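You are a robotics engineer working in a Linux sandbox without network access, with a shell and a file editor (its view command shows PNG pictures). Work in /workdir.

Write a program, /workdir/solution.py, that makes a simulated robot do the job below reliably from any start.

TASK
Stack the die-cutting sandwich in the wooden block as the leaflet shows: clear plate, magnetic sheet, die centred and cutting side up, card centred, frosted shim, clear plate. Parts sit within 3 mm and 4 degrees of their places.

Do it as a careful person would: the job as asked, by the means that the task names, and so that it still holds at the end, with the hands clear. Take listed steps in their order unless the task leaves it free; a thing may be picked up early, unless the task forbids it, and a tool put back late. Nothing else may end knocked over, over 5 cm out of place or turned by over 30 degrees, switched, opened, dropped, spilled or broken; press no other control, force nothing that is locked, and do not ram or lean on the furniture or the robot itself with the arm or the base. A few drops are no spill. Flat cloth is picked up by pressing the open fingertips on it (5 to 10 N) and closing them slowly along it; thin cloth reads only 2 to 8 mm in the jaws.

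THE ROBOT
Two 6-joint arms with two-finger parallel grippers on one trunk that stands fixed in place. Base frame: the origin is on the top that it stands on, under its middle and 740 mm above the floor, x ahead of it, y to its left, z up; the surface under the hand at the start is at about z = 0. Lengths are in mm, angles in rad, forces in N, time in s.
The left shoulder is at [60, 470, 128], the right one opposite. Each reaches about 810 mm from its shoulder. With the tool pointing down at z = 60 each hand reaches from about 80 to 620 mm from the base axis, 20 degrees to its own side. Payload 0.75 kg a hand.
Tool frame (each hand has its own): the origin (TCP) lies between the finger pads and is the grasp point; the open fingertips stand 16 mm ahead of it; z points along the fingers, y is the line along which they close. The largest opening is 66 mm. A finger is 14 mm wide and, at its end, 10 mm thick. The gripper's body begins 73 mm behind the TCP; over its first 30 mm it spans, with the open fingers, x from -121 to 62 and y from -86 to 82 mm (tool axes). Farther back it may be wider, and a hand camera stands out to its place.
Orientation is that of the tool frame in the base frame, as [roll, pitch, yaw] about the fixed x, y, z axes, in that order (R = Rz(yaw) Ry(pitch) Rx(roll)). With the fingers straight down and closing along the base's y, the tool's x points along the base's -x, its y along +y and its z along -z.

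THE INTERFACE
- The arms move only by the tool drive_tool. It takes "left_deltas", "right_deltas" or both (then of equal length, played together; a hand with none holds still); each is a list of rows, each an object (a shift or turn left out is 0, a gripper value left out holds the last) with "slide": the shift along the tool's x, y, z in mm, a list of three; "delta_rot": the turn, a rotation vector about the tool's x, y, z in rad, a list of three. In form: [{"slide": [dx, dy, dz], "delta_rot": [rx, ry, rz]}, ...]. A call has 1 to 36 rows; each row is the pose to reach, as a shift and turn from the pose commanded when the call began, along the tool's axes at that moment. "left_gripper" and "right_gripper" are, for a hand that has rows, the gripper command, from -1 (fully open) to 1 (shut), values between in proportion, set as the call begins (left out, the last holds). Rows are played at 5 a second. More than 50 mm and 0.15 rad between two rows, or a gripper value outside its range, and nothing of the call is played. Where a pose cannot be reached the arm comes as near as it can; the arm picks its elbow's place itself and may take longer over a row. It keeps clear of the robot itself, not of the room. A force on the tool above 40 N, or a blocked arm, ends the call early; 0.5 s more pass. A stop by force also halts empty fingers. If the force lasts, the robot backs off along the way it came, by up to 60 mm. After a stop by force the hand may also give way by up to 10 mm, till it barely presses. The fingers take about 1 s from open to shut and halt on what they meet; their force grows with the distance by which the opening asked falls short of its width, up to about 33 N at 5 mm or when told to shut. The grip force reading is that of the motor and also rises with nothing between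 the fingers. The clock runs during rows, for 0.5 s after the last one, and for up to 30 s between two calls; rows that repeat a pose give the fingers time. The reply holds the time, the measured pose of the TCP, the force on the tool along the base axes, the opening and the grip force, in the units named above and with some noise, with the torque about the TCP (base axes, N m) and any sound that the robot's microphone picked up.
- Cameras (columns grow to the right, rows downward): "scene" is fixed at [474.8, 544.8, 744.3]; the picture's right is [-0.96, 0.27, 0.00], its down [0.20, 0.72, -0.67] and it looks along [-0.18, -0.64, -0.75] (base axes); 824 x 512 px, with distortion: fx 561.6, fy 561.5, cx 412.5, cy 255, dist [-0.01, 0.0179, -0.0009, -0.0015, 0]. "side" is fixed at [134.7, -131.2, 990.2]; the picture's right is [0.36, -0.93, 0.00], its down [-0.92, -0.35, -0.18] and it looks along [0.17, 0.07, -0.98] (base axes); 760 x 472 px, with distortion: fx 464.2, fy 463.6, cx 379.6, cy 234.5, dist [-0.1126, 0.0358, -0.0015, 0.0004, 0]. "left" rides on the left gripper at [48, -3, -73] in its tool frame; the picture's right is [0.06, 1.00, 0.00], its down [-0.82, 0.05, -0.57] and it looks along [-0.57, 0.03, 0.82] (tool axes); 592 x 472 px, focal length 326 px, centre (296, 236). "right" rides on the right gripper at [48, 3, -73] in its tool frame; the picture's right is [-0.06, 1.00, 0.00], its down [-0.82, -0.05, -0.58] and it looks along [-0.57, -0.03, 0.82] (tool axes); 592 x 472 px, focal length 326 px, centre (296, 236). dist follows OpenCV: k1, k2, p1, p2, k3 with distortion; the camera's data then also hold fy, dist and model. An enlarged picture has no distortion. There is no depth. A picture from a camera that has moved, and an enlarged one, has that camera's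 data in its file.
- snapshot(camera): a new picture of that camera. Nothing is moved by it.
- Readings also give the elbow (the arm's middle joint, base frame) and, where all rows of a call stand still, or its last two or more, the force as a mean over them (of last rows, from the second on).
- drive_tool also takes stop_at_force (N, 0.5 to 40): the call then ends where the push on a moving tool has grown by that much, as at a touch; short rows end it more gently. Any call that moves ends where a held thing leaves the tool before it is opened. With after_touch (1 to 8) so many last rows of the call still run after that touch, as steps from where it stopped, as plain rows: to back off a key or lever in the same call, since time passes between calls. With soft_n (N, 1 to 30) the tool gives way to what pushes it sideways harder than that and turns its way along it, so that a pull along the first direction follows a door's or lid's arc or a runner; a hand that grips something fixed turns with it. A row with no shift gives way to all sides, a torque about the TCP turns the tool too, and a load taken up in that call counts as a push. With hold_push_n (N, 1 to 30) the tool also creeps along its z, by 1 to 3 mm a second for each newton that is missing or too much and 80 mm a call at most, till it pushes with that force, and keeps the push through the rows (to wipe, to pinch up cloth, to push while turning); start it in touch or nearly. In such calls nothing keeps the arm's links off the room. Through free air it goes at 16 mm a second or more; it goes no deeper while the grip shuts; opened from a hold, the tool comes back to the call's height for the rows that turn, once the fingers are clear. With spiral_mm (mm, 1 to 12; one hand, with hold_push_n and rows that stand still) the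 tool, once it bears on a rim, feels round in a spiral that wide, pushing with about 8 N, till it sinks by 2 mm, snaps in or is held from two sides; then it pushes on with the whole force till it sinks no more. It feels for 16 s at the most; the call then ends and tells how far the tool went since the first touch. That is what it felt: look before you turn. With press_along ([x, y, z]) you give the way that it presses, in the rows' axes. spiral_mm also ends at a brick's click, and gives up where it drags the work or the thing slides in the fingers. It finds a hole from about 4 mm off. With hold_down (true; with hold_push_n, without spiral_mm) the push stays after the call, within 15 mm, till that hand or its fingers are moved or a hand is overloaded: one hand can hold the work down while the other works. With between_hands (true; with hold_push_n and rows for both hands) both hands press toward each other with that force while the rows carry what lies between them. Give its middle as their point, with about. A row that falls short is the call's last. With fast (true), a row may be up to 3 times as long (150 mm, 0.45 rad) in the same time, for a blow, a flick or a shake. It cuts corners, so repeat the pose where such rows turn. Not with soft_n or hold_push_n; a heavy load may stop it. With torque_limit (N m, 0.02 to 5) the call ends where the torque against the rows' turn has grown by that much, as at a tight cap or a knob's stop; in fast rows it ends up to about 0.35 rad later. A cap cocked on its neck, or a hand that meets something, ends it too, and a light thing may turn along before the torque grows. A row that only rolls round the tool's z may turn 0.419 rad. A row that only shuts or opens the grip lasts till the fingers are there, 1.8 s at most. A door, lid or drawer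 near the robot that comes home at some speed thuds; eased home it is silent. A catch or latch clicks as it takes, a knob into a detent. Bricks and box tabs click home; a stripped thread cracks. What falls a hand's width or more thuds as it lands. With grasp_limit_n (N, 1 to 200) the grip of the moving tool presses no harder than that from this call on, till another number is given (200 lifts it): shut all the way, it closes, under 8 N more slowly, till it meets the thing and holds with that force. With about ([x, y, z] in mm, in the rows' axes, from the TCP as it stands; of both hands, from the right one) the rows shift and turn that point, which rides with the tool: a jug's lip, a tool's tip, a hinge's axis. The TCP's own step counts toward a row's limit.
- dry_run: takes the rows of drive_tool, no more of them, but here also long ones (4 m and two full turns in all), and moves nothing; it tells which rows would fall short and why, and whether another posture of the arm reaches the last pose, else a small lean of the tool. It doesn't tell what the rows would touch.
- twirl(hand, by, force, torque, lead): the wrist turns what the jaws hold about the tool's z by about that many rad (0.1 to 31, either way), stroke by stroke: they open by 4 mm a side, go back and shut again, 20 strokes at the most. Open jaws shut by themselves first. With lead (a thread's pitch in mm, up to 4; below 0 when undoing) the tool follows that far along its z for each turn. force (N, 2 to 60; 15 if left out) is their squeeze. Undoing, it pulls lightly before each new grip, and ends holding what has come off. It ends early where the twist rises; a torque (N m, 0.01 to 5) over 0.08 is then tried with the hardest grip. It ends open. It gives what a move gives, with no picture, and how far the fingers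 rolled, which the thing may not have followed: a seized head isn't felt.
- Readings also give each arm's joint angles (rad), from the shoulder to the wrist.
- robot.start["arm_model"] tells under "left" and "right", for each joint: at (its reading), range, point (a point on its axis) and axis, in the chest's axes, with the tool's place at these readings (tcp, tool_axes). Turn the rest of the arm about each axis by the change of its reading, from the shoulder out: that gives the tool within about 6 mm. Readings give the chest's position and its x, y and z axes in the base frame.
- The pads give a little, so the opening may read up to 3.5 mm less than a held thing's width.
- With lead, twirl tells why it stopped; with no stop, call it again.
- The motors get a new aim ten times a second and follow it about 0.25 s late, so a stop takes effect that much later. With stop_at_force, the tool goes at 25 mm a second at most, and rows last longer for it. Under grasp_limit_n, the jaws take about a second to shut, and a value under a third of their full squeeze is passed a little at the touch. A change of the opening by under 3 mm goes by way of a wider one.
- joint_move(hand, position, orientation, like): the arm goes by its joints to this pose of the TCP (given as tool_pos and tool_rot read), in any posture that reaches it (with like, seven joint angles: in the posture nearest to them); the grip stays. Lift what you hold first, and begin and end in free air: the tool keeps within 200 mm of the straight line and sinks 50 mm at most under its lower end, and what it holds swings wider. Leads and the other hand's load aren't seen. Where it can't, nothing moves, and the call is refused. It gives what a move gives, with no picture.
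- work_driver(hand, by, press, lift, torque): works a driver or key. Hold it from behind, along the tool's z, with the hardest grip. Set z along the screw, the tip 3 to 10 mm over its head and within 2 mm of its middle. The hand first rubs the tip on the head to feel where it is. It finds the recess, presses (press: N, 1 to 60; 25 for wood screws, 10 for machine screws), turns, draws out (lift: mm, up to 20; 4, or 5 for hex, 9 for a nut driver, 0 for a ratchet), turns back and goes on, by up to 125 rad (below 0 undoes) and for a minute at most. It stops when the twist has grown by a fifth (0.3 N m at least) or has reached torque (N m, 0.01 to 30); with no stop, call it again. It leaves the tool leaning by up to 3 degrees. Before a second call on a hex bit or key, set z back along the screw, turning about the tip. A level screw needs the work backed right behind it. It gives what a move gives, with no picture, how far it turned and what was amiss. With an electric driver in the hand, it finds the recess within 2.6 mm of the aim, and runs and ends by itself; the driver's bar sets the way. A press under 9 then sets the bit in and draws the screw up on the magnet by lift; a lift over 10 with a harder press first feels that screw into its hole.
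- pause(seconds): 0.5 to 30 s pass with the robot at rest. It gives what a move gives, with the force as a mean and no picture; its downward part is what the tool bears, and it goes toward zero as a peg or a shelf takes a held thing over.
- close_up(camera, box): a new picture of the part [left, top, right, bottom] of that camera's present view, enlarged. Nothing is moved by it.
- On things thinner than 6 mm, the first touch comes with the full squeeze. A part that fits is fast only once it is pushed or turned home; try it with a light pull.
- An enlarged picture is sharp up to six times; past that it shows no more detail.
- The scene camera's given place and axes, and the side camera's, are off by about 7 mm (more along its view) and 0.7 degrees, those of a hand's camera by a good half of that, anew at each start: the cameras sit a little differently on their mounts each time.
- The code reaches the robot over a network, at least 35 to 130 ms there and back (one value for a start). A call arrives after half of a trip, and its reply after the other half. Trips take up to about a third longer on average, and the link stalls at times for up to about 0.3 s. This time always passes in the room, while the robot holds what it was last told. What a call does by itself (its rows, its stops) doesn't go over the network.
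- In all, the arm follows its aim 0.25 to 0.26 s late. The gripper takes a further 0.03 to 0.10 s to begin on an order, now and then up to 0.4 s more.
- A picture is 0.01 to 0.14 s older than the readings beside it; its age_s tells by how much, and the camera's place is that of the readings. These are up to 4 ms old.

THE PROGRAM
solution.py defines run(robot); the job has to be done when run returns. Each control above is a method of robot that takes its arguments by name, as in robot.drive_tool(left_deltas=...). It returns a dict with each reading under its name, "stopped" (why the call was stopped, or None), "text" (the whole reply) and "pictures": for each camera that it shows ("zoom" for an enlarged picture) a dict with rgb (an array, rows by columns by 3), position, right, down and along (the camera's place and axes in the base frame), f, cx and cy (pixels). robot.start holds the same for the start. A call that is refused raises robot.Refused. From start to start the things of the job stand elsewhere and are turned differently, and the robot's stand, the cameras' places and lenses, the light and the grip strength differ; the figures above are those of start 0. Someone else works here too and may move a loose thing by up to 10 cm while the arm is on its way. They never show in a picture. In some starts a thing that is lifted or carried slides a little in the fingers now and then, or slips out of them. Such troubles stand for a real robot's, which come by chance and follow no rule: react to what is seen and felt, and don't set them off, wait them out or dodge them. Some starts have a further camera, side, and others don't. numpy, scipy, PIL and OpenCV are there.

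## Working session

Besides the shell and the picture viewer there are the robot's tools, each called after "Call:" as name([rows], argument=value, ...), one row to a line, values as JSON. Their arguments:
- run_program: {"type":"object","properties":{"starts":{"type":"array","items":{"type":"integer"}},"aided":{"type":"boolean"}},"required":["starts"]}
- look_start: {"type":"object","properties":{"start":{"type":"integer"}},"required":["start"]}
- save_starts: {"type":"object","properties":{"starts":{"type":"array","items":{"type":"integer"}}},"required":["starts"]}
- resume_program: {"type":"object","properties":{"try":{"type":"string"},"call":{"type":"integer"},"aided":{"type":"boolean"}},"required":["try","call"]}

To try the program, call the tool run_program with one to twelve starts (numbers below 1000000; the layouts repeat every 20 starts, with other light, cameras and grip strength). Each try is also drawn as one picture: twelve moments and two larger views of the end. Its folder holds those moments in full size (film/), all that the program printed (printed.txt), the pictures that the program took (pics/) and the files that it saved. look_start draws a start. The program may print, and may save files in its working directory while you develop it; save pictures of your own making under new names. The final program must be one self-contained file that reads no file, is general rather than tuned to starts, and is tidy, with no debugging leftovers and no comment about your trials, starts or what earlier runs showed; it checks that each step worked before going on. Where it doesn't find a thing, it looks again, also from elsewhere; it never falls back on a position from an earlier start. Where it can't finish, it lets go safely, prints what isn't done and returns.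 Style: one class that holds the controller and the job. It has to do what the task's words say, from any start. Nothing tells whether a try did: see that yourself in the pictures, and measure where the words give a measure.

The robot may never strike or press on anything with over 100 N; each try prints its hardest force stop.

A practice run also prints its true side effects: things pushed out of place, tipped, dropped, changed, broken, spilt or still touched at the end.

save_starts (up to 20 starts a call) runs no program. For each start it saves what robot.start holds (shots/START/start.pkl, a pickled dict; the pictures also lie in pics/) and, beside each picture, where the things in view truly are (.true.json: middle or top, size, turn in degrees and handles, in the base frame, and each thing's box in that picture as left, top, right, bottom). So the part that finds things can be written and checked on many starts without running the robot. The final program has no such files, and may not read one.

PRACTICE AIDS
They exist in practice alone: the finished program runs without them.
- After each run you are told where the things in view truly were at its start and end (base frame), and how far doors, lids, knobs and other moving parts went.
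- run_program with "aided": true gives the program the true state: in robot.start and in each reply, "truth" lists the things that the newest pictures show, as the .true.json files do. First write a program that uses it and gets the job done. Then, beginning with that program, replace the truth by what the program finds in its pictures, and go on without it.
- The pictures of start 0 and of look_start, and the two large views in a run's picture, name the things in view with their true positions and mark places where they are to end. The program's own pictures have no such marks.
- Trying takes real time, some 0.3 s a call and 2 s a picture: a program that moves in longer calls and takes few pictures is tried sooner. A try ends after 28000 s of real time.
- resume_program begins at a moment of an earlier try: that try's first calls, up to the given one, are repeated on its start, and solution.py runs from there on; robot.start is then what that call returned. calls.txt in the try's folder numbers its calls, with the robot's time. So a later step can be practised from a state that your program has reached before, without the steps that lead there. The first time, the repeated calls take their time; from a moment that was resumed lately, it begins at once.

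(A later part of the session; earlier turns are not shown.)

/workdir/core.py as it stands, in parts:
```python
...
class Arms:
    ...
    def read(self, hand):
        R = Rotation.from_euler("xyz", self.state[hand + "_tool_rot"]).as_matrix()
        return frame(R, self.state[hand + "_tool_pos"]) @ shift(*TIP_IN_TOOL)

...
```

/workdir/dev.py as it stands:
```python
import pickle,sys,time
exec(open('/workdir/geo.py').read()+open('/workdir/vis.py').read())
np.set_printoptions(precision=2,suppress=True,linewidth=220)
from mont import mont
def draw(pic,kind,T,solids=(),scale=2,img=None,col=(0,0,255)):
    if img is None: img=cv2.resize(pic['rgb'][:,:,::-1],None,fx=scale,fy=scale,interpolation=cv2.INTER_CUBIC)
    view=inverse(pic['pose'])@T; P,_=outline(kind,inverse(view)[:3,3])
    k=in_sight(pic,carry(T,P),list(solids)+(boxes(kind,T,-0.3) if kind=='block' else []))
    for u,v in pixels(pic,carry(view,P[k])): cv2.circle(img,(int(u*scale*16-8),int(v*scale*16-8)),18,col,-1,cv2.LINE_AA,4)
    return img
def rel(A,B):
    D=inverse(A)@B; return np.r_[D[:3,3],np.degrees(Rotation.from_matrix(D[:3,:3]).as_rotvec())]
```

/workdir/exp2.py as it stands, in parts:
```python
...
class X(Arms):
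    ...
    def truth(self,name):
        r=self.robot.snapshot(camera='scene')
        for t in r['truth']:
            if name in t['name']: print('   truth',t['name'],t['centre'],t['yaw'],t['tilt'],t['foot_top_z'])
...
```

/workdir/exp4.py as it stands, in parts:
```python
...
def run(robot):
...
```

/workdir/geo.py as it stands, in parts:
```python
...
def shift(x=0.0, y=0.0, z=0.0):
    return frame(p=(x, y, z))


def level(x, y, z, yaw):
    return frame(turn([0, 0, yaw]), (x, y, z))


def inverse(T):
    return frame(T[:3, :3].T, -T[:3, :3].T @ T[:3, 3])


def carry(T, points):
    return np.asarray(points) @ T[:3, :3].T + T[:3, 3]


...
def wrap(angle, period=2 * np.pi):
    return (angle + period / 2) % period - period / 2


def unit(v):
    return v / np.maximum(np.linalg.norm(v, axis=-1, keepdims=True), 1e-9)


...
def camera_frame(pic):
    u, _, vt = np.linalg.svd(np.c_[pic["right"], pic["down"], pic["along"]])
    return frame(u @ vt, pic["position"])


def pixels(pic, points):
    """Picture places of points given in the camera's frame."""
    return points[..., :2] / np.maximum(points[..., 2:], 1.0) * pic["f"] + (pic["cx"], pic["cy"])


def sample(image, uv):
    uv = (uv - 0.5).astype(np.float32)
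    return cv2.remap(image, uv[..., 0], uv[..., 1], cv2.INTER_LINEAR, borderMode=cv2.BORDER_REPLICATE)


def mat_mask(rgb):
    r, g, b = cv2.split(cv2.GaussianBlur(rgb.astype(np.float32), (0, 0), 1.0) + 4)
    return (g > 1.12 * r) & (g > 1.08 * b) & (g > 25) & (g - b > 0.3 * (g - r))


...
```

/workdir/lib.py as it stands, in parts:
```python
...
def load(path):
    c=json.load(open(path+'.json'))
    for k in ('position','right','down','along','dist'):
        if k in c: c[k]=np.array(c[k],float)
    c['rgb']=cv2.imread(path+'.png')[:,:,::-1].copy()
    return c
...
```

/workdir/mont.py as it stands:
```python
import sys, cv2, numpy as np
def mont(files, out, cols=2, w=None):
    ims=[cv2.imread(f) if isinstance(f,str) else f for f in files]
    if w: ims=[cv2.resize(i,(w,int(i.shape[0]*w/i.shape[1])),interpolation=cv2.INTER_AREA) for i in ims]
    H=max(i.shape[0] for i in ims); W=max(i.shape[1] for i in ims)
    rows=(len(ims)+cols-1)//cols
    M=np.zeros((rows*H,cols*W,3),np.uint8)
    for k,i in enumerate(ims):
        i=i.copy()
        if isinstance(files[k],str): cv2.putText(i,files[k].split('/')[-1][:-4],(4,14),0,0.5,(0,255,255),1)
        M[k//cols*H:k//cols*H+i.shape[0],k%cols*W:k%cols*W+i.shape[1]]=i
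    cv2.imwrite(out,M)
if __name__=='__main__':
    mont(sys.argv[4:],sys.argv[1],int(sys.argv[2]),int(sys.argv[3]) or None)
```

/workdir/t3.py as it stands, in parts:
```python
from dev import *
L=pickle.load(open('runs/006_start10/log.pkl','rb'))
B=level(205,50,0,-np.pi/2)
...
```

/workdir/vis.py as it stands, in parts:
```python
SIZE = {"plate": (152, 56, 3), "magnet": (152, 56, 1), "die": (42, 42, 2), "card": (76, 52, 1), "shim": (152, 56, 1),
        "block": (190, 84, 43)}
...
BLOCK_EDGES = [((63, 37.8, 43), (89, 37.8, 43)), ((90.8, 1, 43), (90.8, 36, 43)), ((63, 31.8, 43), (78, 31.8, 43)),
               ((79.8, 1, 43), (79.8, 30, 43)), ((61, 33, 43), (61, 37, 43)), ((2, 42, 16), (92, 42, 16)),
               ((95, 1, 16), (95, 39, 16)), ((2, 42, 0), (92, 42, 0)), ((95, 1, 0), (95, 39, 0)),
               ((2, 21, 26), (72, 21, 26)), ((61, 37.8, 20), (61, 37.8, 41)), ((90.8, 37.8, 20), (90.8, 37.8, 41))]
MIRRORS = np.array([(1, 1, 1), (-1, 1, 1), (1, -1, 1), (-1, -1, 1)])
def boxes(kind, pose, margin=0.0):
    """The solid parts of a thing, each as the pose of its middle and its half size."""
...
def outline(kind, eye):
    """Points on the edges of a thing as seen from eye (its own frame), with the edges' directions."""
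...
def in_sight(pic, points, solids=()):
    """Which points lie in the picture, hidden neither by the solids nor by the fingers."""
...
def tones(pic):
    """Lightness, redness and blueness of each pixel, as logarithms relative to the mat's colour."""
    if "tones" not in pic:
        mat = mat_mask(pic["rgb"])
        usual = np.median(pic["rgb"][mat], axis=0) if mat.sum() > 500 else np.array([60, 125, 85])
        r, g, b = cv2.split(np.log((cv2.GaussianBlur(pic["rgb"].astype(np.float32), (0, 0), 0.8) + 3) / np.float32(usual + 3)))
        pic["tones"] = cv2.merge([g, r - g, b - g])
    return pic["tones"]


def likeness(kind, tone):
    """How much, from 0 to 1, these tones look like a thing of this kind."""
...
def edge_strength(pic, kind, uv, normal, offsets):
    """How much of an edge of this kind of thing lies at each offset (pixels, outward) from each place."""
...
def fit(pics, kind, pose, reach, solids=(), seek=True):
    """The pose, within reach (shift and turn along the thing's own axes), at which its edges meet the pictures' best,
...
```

View /workdir/tmp/j1.png

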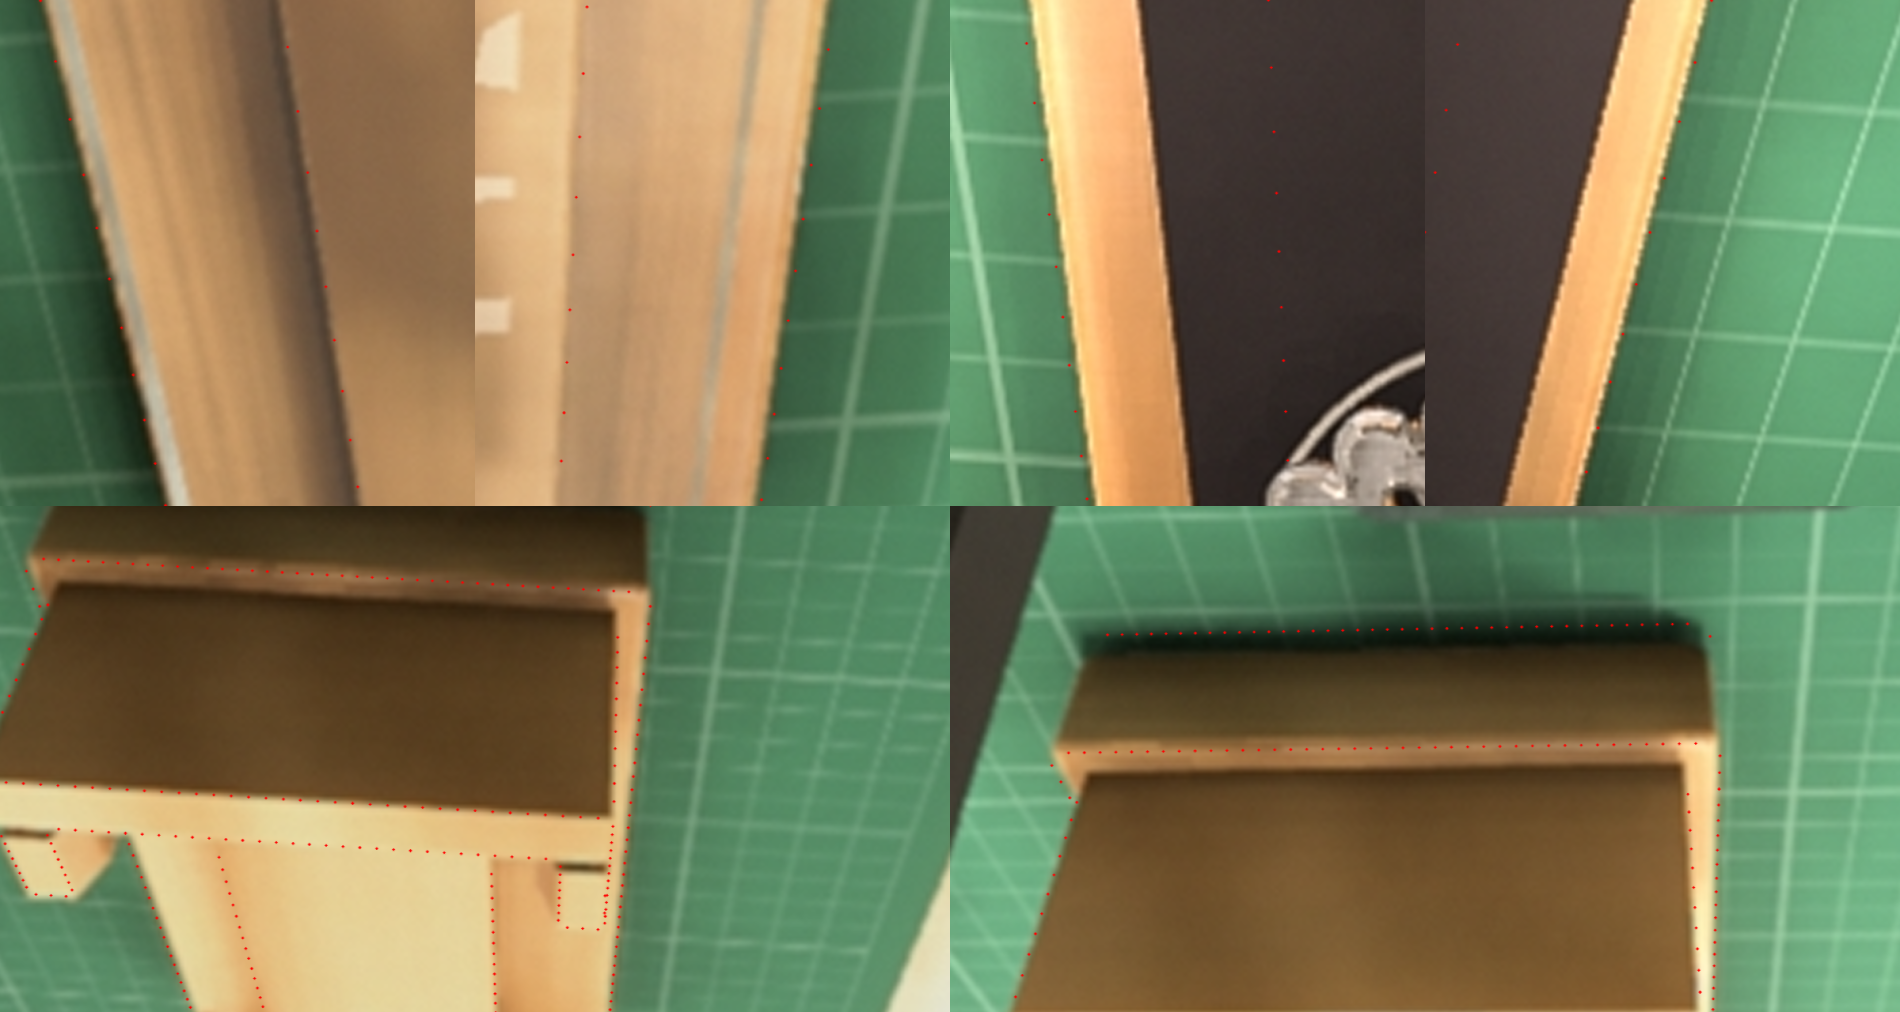

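```bash
cd /workdir && cat > t4.py <<'E'
from dev import *
L=pickle.load(open('runs/006_start10/log.pkl','rb'))
B=level(205,50,0,-np.pi/2)@shift(0.45,0,0)
for j in (0,2,6,7,9,15,16,17,19,25,26,27,29,36,39,46,49):
    p=L[j]; view=inverse(p['pose'])@B; out=''
    for e,(a,b) in enumerate(BLOCK_EDGES):
        res=[]
        for m in MIRRORS:
            P=np.linspace(a,b,20)*m; run=unit(np.subtract(b,a))*m
            k=in_sight(p,carry(B,P),boxes('block',B,-0.3)); P=P[k]
            if len(P)<6: continue
            uv=pixels(p,carry(view,P)); t=unit(pixels(p,carry(view,P+0.1*run))-uv); n=np.c_[-t[:,1],t[:,0]]
            ax=0 if abs(run[1])>.7 or e==10 and 0 else 1
            d=np.eye(3)[ax]*m; g=((pixels(p,carry(view,P+0.1*d))-uv)*n).sum(1)/0.1
            S=edge_strength(p,'block',uv,n,np.arange(-4,4.01,.125)); o=(S.argmax(1)*.125-4); ok=(S.max(1)>1)&(abs(o)<3.9)
            if ok.sum()>=5: res.append('%s%s%+.2f'%('+' if m[0]>0 else '-','+' if m[1]>0 else '-',np.median((o/g)[ok])))
        if res and e in (0,1,2,3,4,5,9): out+=' e%d['%e+' '.join(res)+']'
    print(j,out)
E
python t4.py
```

```text
0  e0[+++0.30 +-+1.66] e1[++-0.30 +--0.30] e2[+++0.70 +-+0.06] e3[++-1.04 +--1.03] e4[++-1.64] e5[++-0.75 -+-0.82 +--0.23 ---0.22] e9[+--0.12 --+0.18]
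2  e1[+++0.13 +--0.26] e5[+--0.37]
6  e0[-++0.23 ---0.27] e1[-++0.87 --+0.91] e2[-+-1.44 ---0.32] e3[-++2.04 --+1.93] e4[-+-0.15 --+0.15] e5[++-0.32 -+-0.40 +--0.64 ---0.66] e9[+++0.14 -++0.00 +--0.58 ---0.39]
7  e0[-++0.19 ---0.05] e1[-++0.00 --+0.10] e2[-+-0.78 ---0.34] e3[-+-0.63 ---1.20] e4[-+-0.92 ---0.89] e5[++-0.19 -+-0.38 +--0.76 ---0.71] e9[+++0.15 -++0.00 +--0.34 ---0.31]
9  e0[-++0.18 ---0.06] e1[-++0.05 --+0.05] e2[-+-0.24 ---0.30] e3[-+-0.49 ---0.88] e4[-+-0.86 ---0.61] e5[++-0.18 -+-0.23 +--0.66 ---0.69] e9[+++0.09 -+-0.05 +--0.94 ---0.43]
15  e0[---0.06] e2[--+0.12] e4[-+-0.78 ---0.61] e5[+++0.52 -++1.90 +--0.42]
16  e0[-++0.31 ---0.28] e1[-++1.57 --+0.95] e2[---0.33] e4[-+-0.84 ---0.67] e5[+--0.73 ---0.63]
17  e0[-++0.22 ---0.05] e1[-++0.29 ---0.05] e2[-+-0.21 ---0.36] e3[-+-0.53 ---0.97] e4[-+-0.99 ---0.89] e5[++-0.12 -+-0.29 +--0.78 ---0.68]
19  e0[-++0.31 ---0.06] e1[-++0.19 --+0.10] e2[-+-0.24 ---0.36] e3[-+-0.53 ---0.88] e4[-+-0.70 ---0.69] e5[++-0.05 -+-0.13 +--0.68 ---0.58]
25  e0[+++0.21 +--0.46] e1[+++0.92 +-+0.77] e2[+++0.17 +--0.52] e3[+++0.00 +--0.36] e4[++-0.71 +--0.20] e5[-+-0.28 ---0.73]
26  e0[+++0.30 +--0.25] e1[+++0.54 +-+0.59] e2[+++0.17 +--0.50] e3[++-0.27 +--0.45] e4[++-0.08 +--0.47] e5[-+-0.28 ---0.71]
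27  e5[-+-0.29 +--0.91 ---0.89]
29  e0[+++0.38 +--0.42] e1[+++0.20 +-+0.05] e2[+++0.24 +--0.60] e3[++-0.32 +--0.41] e4[++-0.64 +--0.40] e5[+++0.13 -+-0.17 +--0.78 ---0.80]
36  e0[+++0.50 +--0.58] e1[+++0.40 +-+0.49] e2[+++0.35 +--0.71] e3[+++0.00 +--0.63] e4[++-0.32 +--0.70] e5[+++0.06 -+-0.18 +--0.92 ---0.82]
39  e0[+++0.45 +--0.51] e1[+++0.15 +-+0.10] e2[+++0.37 +--0.72] e3[+--0.50] e4[++-0.37 +--0.24] e5[+++0.12 -+-0.14 +--0.91 ---0.88]
46  e0[+++0.53 +--0.59] e1[+++0.30 +-+0.49] e2[++-1.56 +--0.99] e4[++-0.20 +--0.39] e5[+++0.00 -+-0.18 +--0.94 ---1.00]
49  e0[+++0.19 +--0.31] e1[+++0.10 +-+0.29] e2[+++0.12 +--0.46] e3[+--0.36] e4[++-0.72 +-+0.04] e5[++-0.38 -+-1.02 +--0.48 --+0.00]
```

```bash
cd /workdir && cat > t5.py <<'E'
from dev import *
L=pickle.load(open('runs/006_start10/log.pkl','rb'))
B=level(205,50,0,-np.pi/2)@shift(0.45,0.27,0)
for gam in (1,2.2,3):
  R={}
  for j in (7,9,17,19,25,26,29,36,39,49):
    p=L[j]; view=inverse(p['pose'])@B
    p['soft']=cv2.GaussianBlur(((p['rgb']/255.)**gam*255).astype(np.float32),(0,0),0.8)
    for e,(a,b) in enumerate(BLOCK_EDGES):
        for m in MIRRORS:
            P=np.linspace(a,b,20)*m; run=unit(np.subtract(b,a))*m
            k=in_sight(p,carry(B,P),boxes('block',B,-0.3)); P=P[k]
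            if len(P)<6: continue
            uv=pixels(p,carry(view,P)); t=unit(pixels(p,carry(view,P+0.1*run))-uv); n=np.c_[-t[:,1],t[:,0]]
            ax=0 if abs(run[1])>.7 else 1
            d=np.eye(3)[ax]*m; g=((pixels(p,carry(view,P+0.1*d))-uv)*n).sum(1)/0.1
            S=edge_strength(p,'block',uv,n,np.arange(-3,3.01,.125)); o=(S.argmax(1)*.125-3); ok=(S.max(1)>1)&(abs(o)<2.9)
            if ok.sum()>=5: R.setdefault((e,j>20),[]).append(np.mean((o/g)[ok]))
  print(gam,' '.join('e%d%s %.2f±%.2f'%(e,'RL'[h],np.median(v),np.std(v)) for (e,h),v in sorted(R.items()) if e in (0,1,2,3,4,5,9,10)))
E
python t5.py
```

```text
1 e0R 0.11±0.13 e0L -0.06±0.16 e1R 0.05±0.07 e1L 0.35±0.28 e2R -0.28±0.28 e2L -0.17±0.17 e3R -0.74±0.25 e3L -0.41±0.20 e4R -0.87±0.11 e4L -0.39±0.20 e5R -0.42±0.08 e5L -0.45±0.23 e9R -0.19±0.15 e10R 0.03±0.06 e10L 0.21±0.14
2.2 e0R -0.01±0.16 e0L -0.13±0.13 e1R -0.05±0.07 e1L 0.32±0.26 e2R -0.22±0.26 e2L -0.12±0.16 e3R -0.62±0.26 e3L -0.42±0.25 e4R -0.85±0.13 e4L -0.40±0.19 e5R -0.53±0.09 e5L -0.50±0.23 e9R -0.28±0.13 e10R 0.12±0.08 e10L 0.20±0.14
3 e0R -0.09±0.17 e0L -0.17±0.12 e1R -0.32±0.13 e1L 0.24±0.24 e2R -0.20±0.25 e2L -0.09±0.16 e3R -0.57±0.27 e3L -0.41±0.22 e4R -0.70±0.12 e4L -0.40±0.19 e5R -0.61±0.12 e5L -0.56±0.23 e9R -0.32±0.14 e10R 0.12±0.06 e10L 0.16±0.12
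```

```bash
cd /workdir && python - <<'E'
s=open('vis.py').read()
s=s.replace('''((2, 42, 16), (92, 42, 16)),
               ((95, 1, 16), (95, 39, 16)), ((2, 42, 0), (92, 42, 0)), ((95, 1, 0), (95, 39, 0)),
               ((2, 21, 26), (72, 21, 26)),''','''((2, 41.65, 15.65), (90, 41.65, 15.65)),
               ((94.65, 1, 15.65), (94.65, 38, 15.65)),''')
s+='''

def flattened(pic, middle, radius, z, solids=(), pitch=2.0):
    """The picture's tones laid on a level square, which of them are in sight, and their places."""
    axis = np.arange(-radius, radius + 0.1, pitch)
    places = np.dstack([*np.meshgrid(middle[0] + axis, middle[1] + axis), np.full((len(axis),) * 2, z)])
    seen = in_sight(pic, places.reshape(-1, 3), solids).reshape(places.shape[:2])
    return sample(tones(pic), pixels(pic, carry(inverse(pic["pose"]), places))), seen, places


def mat_pose(pic, middle):
    """The middle and turn of the mat, or None."""
    tone, seen, places = flattened(pic, middle, 560, 0.0)
    green = seen & (np.abs(tone[..., 1]) < 0.25) & (np.abs(tone[..., 2]) < 0.18) & (np.abs(tone[..., 0]) < 0.9)
    count, labels, stats, _ = cv2.connectedComponentsWithStats(cv2.morphologyEx(green.astype(np.uint8), cv2.MORPH_OPEN, np.ones((3, 3))))
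    if count < 2 or stats[1:, -1].max() < 10000:
        return None
    centre, _, angle = cv2.minAreaRect(places[labels == 1 + np.argmax(stats[1:, -1]), :2].astype(np.float32))
    return level(*centre, 0, wrap(np.radians(angle), np.pi / 2))


def search(pic, kind, middle, radius, z, solids=()):
    """The likeliest level poses of a thing within radius of a place, each with its score."""
    height = SIZE[kind][2]
    tone, seen, places = flattened(pic, middle, radius + SIZE[kind][0] / 2 + 10, z + height / 2, solids)
    like = likeness(kind, tone)
    if kind == "plate":
        seen &= cv2.erode(((np.abs(tone[..., 1]) < 0.42) & (np.abs(tone[..., 2]) < 0.22)).astype(np.uint8), np.ones((3, 3))) > 0
        like = 3 * (like - 0.2)
    like, seen = (like * seen).astype(np.float32), seen.astype(np.float32)
    sight = np.r_[middle[:2], z] - pic["pose"][:3, 3]
    cube = np.array(list(itertools.product((-1, 1), repeat=3)))
    yaws, scores = np.arange(0, np.pi, np.pi / 45)[:1 if kind == "die" else None], []
    for yaw in yaws:
        shape = np.zeros((141, 141), np.uint8)
        for pose, half in boxes(kind, level(0, 0, -height / 2, yaw)):
            corners = carry(pose, outline(kind, sight)[0] - (0, 0, 1) if kind == "die" else cube * half)
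            corners = (corners - np.outer(corners[:, 2] / sight[2], sight))[:, :2] / 2 + 70
            cv2.fillConvexPoly(shape, cv2.convexHull(np.int32(corners * 16)), 1, shift=4)
        ring = np.float32(cv2.dilate(shape, np.ones((9, 9))) - shape)
        inside = np.float32(shape - cv2.erode(shape, np.ones((9, 9))) if kind in ("block", "plate") else shape)
        within, around, known = (cv2.filter2D(image, -1, k / k.sum(), borderType=cv2.BORDER_CONSTANT)
                                 for image, k in ((like, inside), (like, ring), (seen, ring)))
        scores.append(within - np.maximum(around, 0) / np.maximum(known, 0.5))
    best, turned = np.max(scores, 0), yaws[np.argmax(scores, 0)]
    best[np.linalg.norm(places[..., :2] - middle[:2], axis=-1) > radius] = -1
    found = []
    for _ in range(4):
        at = np.unravel_index(np.argmax(best), best.shape)
        found.append((best[at], level(*places[at][:2], z, turned[at])))
        best[np.linalg.norm(places - places[at], axis=-1) < 50] = -1
    return found
'''
open('vis.py','w').write(s)
E
cat > t6.py <<'E'
from dev import *
TR=pickle.load(open('tmp/truth.pkl','rb'))
NAME={'plate':'plate','magnet':'magnetic','die':'die','card':'card','shim':'shim','block':'block'}
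for s in range(20):
    c=pickle.load(open(f'shots/{s}/start.pkl','rb'))['pictures']['scene']
    K=np.array([[c['f'],0,c['cx']],[0,c['fy'],c['cy']],[0,0,1]]); K2=K.copy(); K2[1,1]=c['f']
    p=dict(c); p['rgb']=cv2.undistort(c['rgb'],K,np.array(c['dist']),None,K2); p['pose']=shift(z=-9)@camera_frame(c)
    t=time.time(); M=mat_pose(p,(300,0)); p['pose']=inverse(M)@p['pose']
    T={k:[x for x in TR[s] if n in x['name'] and 'leaf' not in x['name']] for k,n in NAME.items()}
    Wt=level(*T['die'][0]['centre'][:2],0,np.radians(T['die'][0]['yaw']+90))@shift(-75,-60)
    out='%2d'%s+str(rel(Wt,M)[[0,1,5]])
    for k in NAME:
        F=search(p,k,np.zeros(2),330,0 if k=='block' else 8); n=len(T[k])
        for sc,P in F[:n]:
            e=min((rel(inverse(Wt)@level(*x['centre'][:2],0,np.radians(x['yaw'])),P) for x in T[k]),key=lambda e:np.hypot(*e[:2]))
            out+=' %s %.2f(%.0f,%.0f,%.0f)'%(k[:3],sc,e[0],e[1],wrap(e[5],180)*(k!='die'))
        out+='/%.2f'%F[n][0]
    print(out,'%.1fs'%(time.time()-t))
E
python t6.py
```

```text
 0[ 9.1   9.14 -1.  ] pla 1.01(1,-0,2) pla 1.01(3,-2,2)/0.60 mag 0.90(0,-0,2)/0.50 die 0.90(1,-2,-0)/0.46 car 0.84(3,-0,2)/0.16 shi 0.91(2,-2,2)/0.48 blo 0.62(1,-1,-2)/0.32 10.8s
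 1[13.95 -6.87 -0.22] pla 1.08(0,2,2) pla 0.79(-2,1,-2)/0.56 mag 0.88(-2,2,-2)/0.57 die 0.90(-1,-0,-0)/0.52 car 0.91(-0,2,-2)/0.17 shi 0.88(-2,1,2)/0.47 blo 0.64(0,2,1)/0.30 12.4s
 2[ 3.36 17.21 -0.36] pla 1.04(4,-2,-2) pla 0.95(4,4,2)/0.55 mag 0.90(2,4,2)/0.50 die 0.89(3,2,-0)/0.46 car 0.86(3,4,-2)/0.17 shi 0.89(2,0,-2)/0.51 blo 0.76(-8,-5,2)/0.27 11.5s
 3[19.78 -3.04 -0.06] pla 1.13(-3,-2,-2) pla 1.08(2,-4,2)/0.64 mag 0.89(3,0,2)/0.60 die 0.86(-3,2,-0)/0.48 car 0.88(-0,3,-2)/0.18 shi 0.80(-5,2,-2)/0.62 blo 0.73(5,-2,1)/0.31 11.5s
 4[ 6.79  2.81 -0.49] pla 0.96(-5,2,-2) pla 0.92(1,-1,2)/0.61 mag 0.90(2,-0,2)/0.49 die 0.87(-1,0,-0)/0.48 car 0.84(-1,2,-2)/0.17 shi 0.84(-5,2,2)/0.46 blo 0.65(3,3,1)/0.29 11.5s
 5[ 1.52 16.77 -0.21] pla 1.15(-7,2,2) pla 0.85(3,-1,2)/0.74 mag 0.88(5,-1,-2)/0.54 die 0.88(-1,2,-0)/0.52 car 0.91(1,2,-2)/0.18 shi 0.82(-3,2,-2)/0.54 blo 0.65(-1,-1,1)/0.33 11.1s
 6[-2. 11.  0.] pla 1.06(-12,-1,2) pla 1.05(6,-1,2)/0.66 mag 0.86(6,1,2)/0.62 die 0.85(-5,4,-0)/0.50 car 0.87(-1,5,-2)/0.18 shi 0.73(-8,3,-2)/0.51 blo 0.72(6,-3,2)/0.32 10.6s
 7[28.58 21.24  1.61] pla 1.01(7,2,2) pla 0.79(-5,-2,2)/0.61 mag 0.87(-2,-4,-2)/0.54 die 0.90(5,0,-0)/0.49 car 0.83(5,-2,-2)/0.14 shi 0.90(8,-0,-2)/0.54 blo 0.81(10,-0,-1)/0.50 11.3s
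 8[ 2.64 17.02  0.36] pla 1.00(-6,-3,-2) pla 0.99(4,-3,2)/0.60 mag 0.88(4,1,2)/0.60 die 0.82(-3,4,-0)/0.47 car 0.82(-1,5,-2)/0.18 shi 0.72(-6,3,2)/0.56 blo 0.76(6,0,-2)/0.50 10.1s
 9[ 0.55 12.93  0.78] pla 1.39(-2,1,2) pla 0.98(-2,1,-2)/0.82 mag 0.90(-2,1,2)/0.63 die 0.90(-1,0,-0)/0.51 car 0.92(-1,3,-2)/0.17 shi 0.89(0,1,-2)/0.47 blo 0.60(-3,-5,1)/0.27 11.2s
10[-9.68  8.11  0.37] pla 1.35(-2,1,2) pla 1.18(-4,1,2)/0.68 mag 0.89(-2,1,2)/0.58 die 0.93(-1,0,-0)/0.49 car 0.91(-1,1,-2)/0.17 shi 0.88(0,1,2)/0.59 blo 0.66(-7,6,2)/0.27 10.5s
11[-6.64  0.84  0.29] pla 1.20(-2,2,2) pla 1.00(-0,-0,2)/0.58 mag 0.90(0,-0,2)/0.62 die 0.87(-1,-0,-0)/0.54 car 0.85(1,2,-2)/0.18 shi 0.86(-2,2,2)/0.55 blo 0.77(-5,2,-2)/0.34 10.6s
12[  4.15 -11.24   0.7 ] pla 1.15(-3,0,-2) pla 1.01(-3,-3,2)/0.63 mag 0.90(-3,-0,2)/0.59 die 0.89(-3,2,-0)/0.60 car 0.92(-3,2,-2)/0.17 shi 0.87(-3,2,-2)/0.59 blo 0.70(-8,2,-2)/0.29 12.5s
13[ -3.08 -12.    -0.21] pla 1.20(2,1,-2) pla 0.82(52,1,-2)/0.81 mag 0.89(-5,-2,2)/0.48 die 0.91(-1,0,-0)/0.52 car 0.92(-2,-2,-2)/0.15 shi 0.91(5,-1,2)/0.49 blo 0.65(-0,-4,-0)/0.30 12.6s
14[15.  1.  0.] pla 1.30(-3,0,-2) pla 0.99(1,0,-2)/0.70 mag 0.90(2,2,-2)/0.57 die 0.88(-3,4,-0)/0.48 car 0.89(-1,5,-2)/0.18 shi 0.82(-6,4,-2)/0.48 blo 0.73(-8,4,-2)/0.30 12.2s
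15[ 27. -15.   0.] pla 1.00(-3,-4,2) pla 0.98(-5,1,2)/0.53 mag 0.90(-4,3,2)/0.66 die 0.83(-5,0,-0)/0.48 car 0.83(-3,4,-2)/0.16 shi 0.53(338,248,58)/0.53 blo 0.74(0,3,2)/0.27 12.6s
16[-5.82  1.27 -0.77] pla 1.36(3,3,-2) pla 1.25(-3,4,-2)/0.77 mag 0.86(-3,0,-2)/0.60 die 0.92(1,0,-0)/0.49 car 0.92(-1,2,-2)/0.17 shi 0.90(5,1,-2)/0.59 blo 0.58(-4,6,-2)/0.26 12.8s
17[ 3.81 12.75  1.  ] pla 1.05(-1,-1,-2) pla 1.02(5,2,-2)/0.59 mag 0.78(-0,-3,-2)/0.48 die 0.93(3,0,-0)/0.52 car 0.89(3,0,2)/0.18 shi 0.91(6,2,2)/0.53 blo 0.75(6,1,0)/0.49 13.0s
18[-10.67  -7.88   0.26] pla 1.37(2,1,2) pla 0.99(-6,1,2)/0.68 mag 0.88(-6,-1,2)/0.50 die 0.92(-1,-2,-0)/0.51 car 0.93(-3,1,-2)/0.16 shi 0.92(2,-1,2)/0.51 blo 0.67(-5,4,-2)/0.33 13.5s
19[18.  5.  0.] pla 1.24(2,-1,-2) pla 1.05(-2,0,-2)/0.62 mag 0.89(2,1,-2)/0.59 die 0.85(-3,4,-0)/0.49 car 0.89(-1,5,-2)/0.18 shi 0.80(-6,4,-2)/0.49 blo 0.56(5,1,0)/0.28 12.6s
```

```bash
cd /workdir && python - <<'E'
s=open('vis.py').read()
s=s.replace("np.arange(0, np.pi, np.pi / 45)[:1 if kind == \"die\" else None], []","np.arange(0, np.pi, np.pi / 30)[:1 if kind == \"die\" else None], []\n    half_span = int(0.3 * SIZE[kind][0] + (26 if kind == \"block\" else 10))")
s=s.replace("np.zeros((141, 141), np.uint8)","np.zeros((2 * half_span + 1,) * 2, np.uint8)").replace("/ 2 + 70","/ 2 + half_span")
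s=s.replace('''        mat = mat_mask(pic["rgb"])
        usual = np.median(pic["rgb"][mat], axis=0) if mat.sum() > 500 else np.array([60, 125, 85])
''','''        whole = pic.get("whole", pic["rgb"])
        mat = mat_mask(whole)
        usual = np.median(whole[mat], axis=0) if mat.sum() > 500 else np.array([60, 125, 85])
''')
s+='''

def die_turned(pic, pose):
    """The die's pose, turned by at most 30 degrees so that an arm of the snowflake lies along its y."""
    a = np.linspace(0, 2 * np.pi, 180, endpoint=False)
    rings = np.array([np.c_[r * np.cos(a), r * np.sin(a), np.full(180, 1.0)] for r in np.arange(4.5, 8.6, 0.5)])
    tone = sample(tones(pic), pixels(pic, carry(inverse(pic["pose"]) @ pose, rings)))
    face = np.median(tone.reshape(-1, 3), axis=0)
    holes = np.minimum(np.linalg.norm((tone - face) * (0.5, 1, 1), axis=-1), 0.5).mean(0)
    return pose @ level(0, 0, 0, np.angle(-holes @ np.exp(6j * a)) / 6)
'''
open('vis.py','w').write(s)
E
cat > t7.py <<'E'
from dev import *
L=pickle.load(open('runs/006_start10/log.pkl','rb'))
T=level(325,110,8,-np.pi/2)
for j in (20,21,22):
    F,q=fit([L[j]],'die',T@level(0,0,0,.2),(10,10,6,0,0,0)); print(j,rel(T,die_turned(L[j],F)),q)
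held=inverse(L[22]['pose'])@die_turned(L[22],F)
for j in (24,25,26):
    G=L[j]['pose']@held; F,q=fit([L[j]],'die',G,(5,5,3,0,0,0)); print(j,rel(G,die_turned(L[j],F)),q)
F,q=fit([L[29]],'die',level(212,56,30,0),(10,10,0,0,0,0)); print(rel(level(205,50,30,-np.pi/2),die_turned(L[29],F@level(0,0,0,-np.pi/2))),q)
ims=[draw(L[j],'die',fit([L[j]],'die',T,(10,10,6,0,0,0))[0],scale=4)[300:1100,700:1600] for j in (21,22)]
mont(ims,'tmp/j1.png',2)
E
python t7.py
```

```text
20 [-1.21  0.1   1.97  0.    0.   -0.41] 0.9
21 [-1.07  0.08  1.7   0.    0.   -0.61] 0.84
22 [-0.88  1.43  2.13  0.    0.   -0.3 ] 0.7241379310344828
24 [ 0.14  0.03 -0.61  0.   -0.    0.32] 0.86
25 [-1.37  0.2   1.37  0.    0.   -0.37] 0.896551724137931
26 [-0.09 -0.03  0.09  0.   -0.   -0.04] 0.84
[-6.13  7.1   0.    0.    0.   -6.89] 0.92
```

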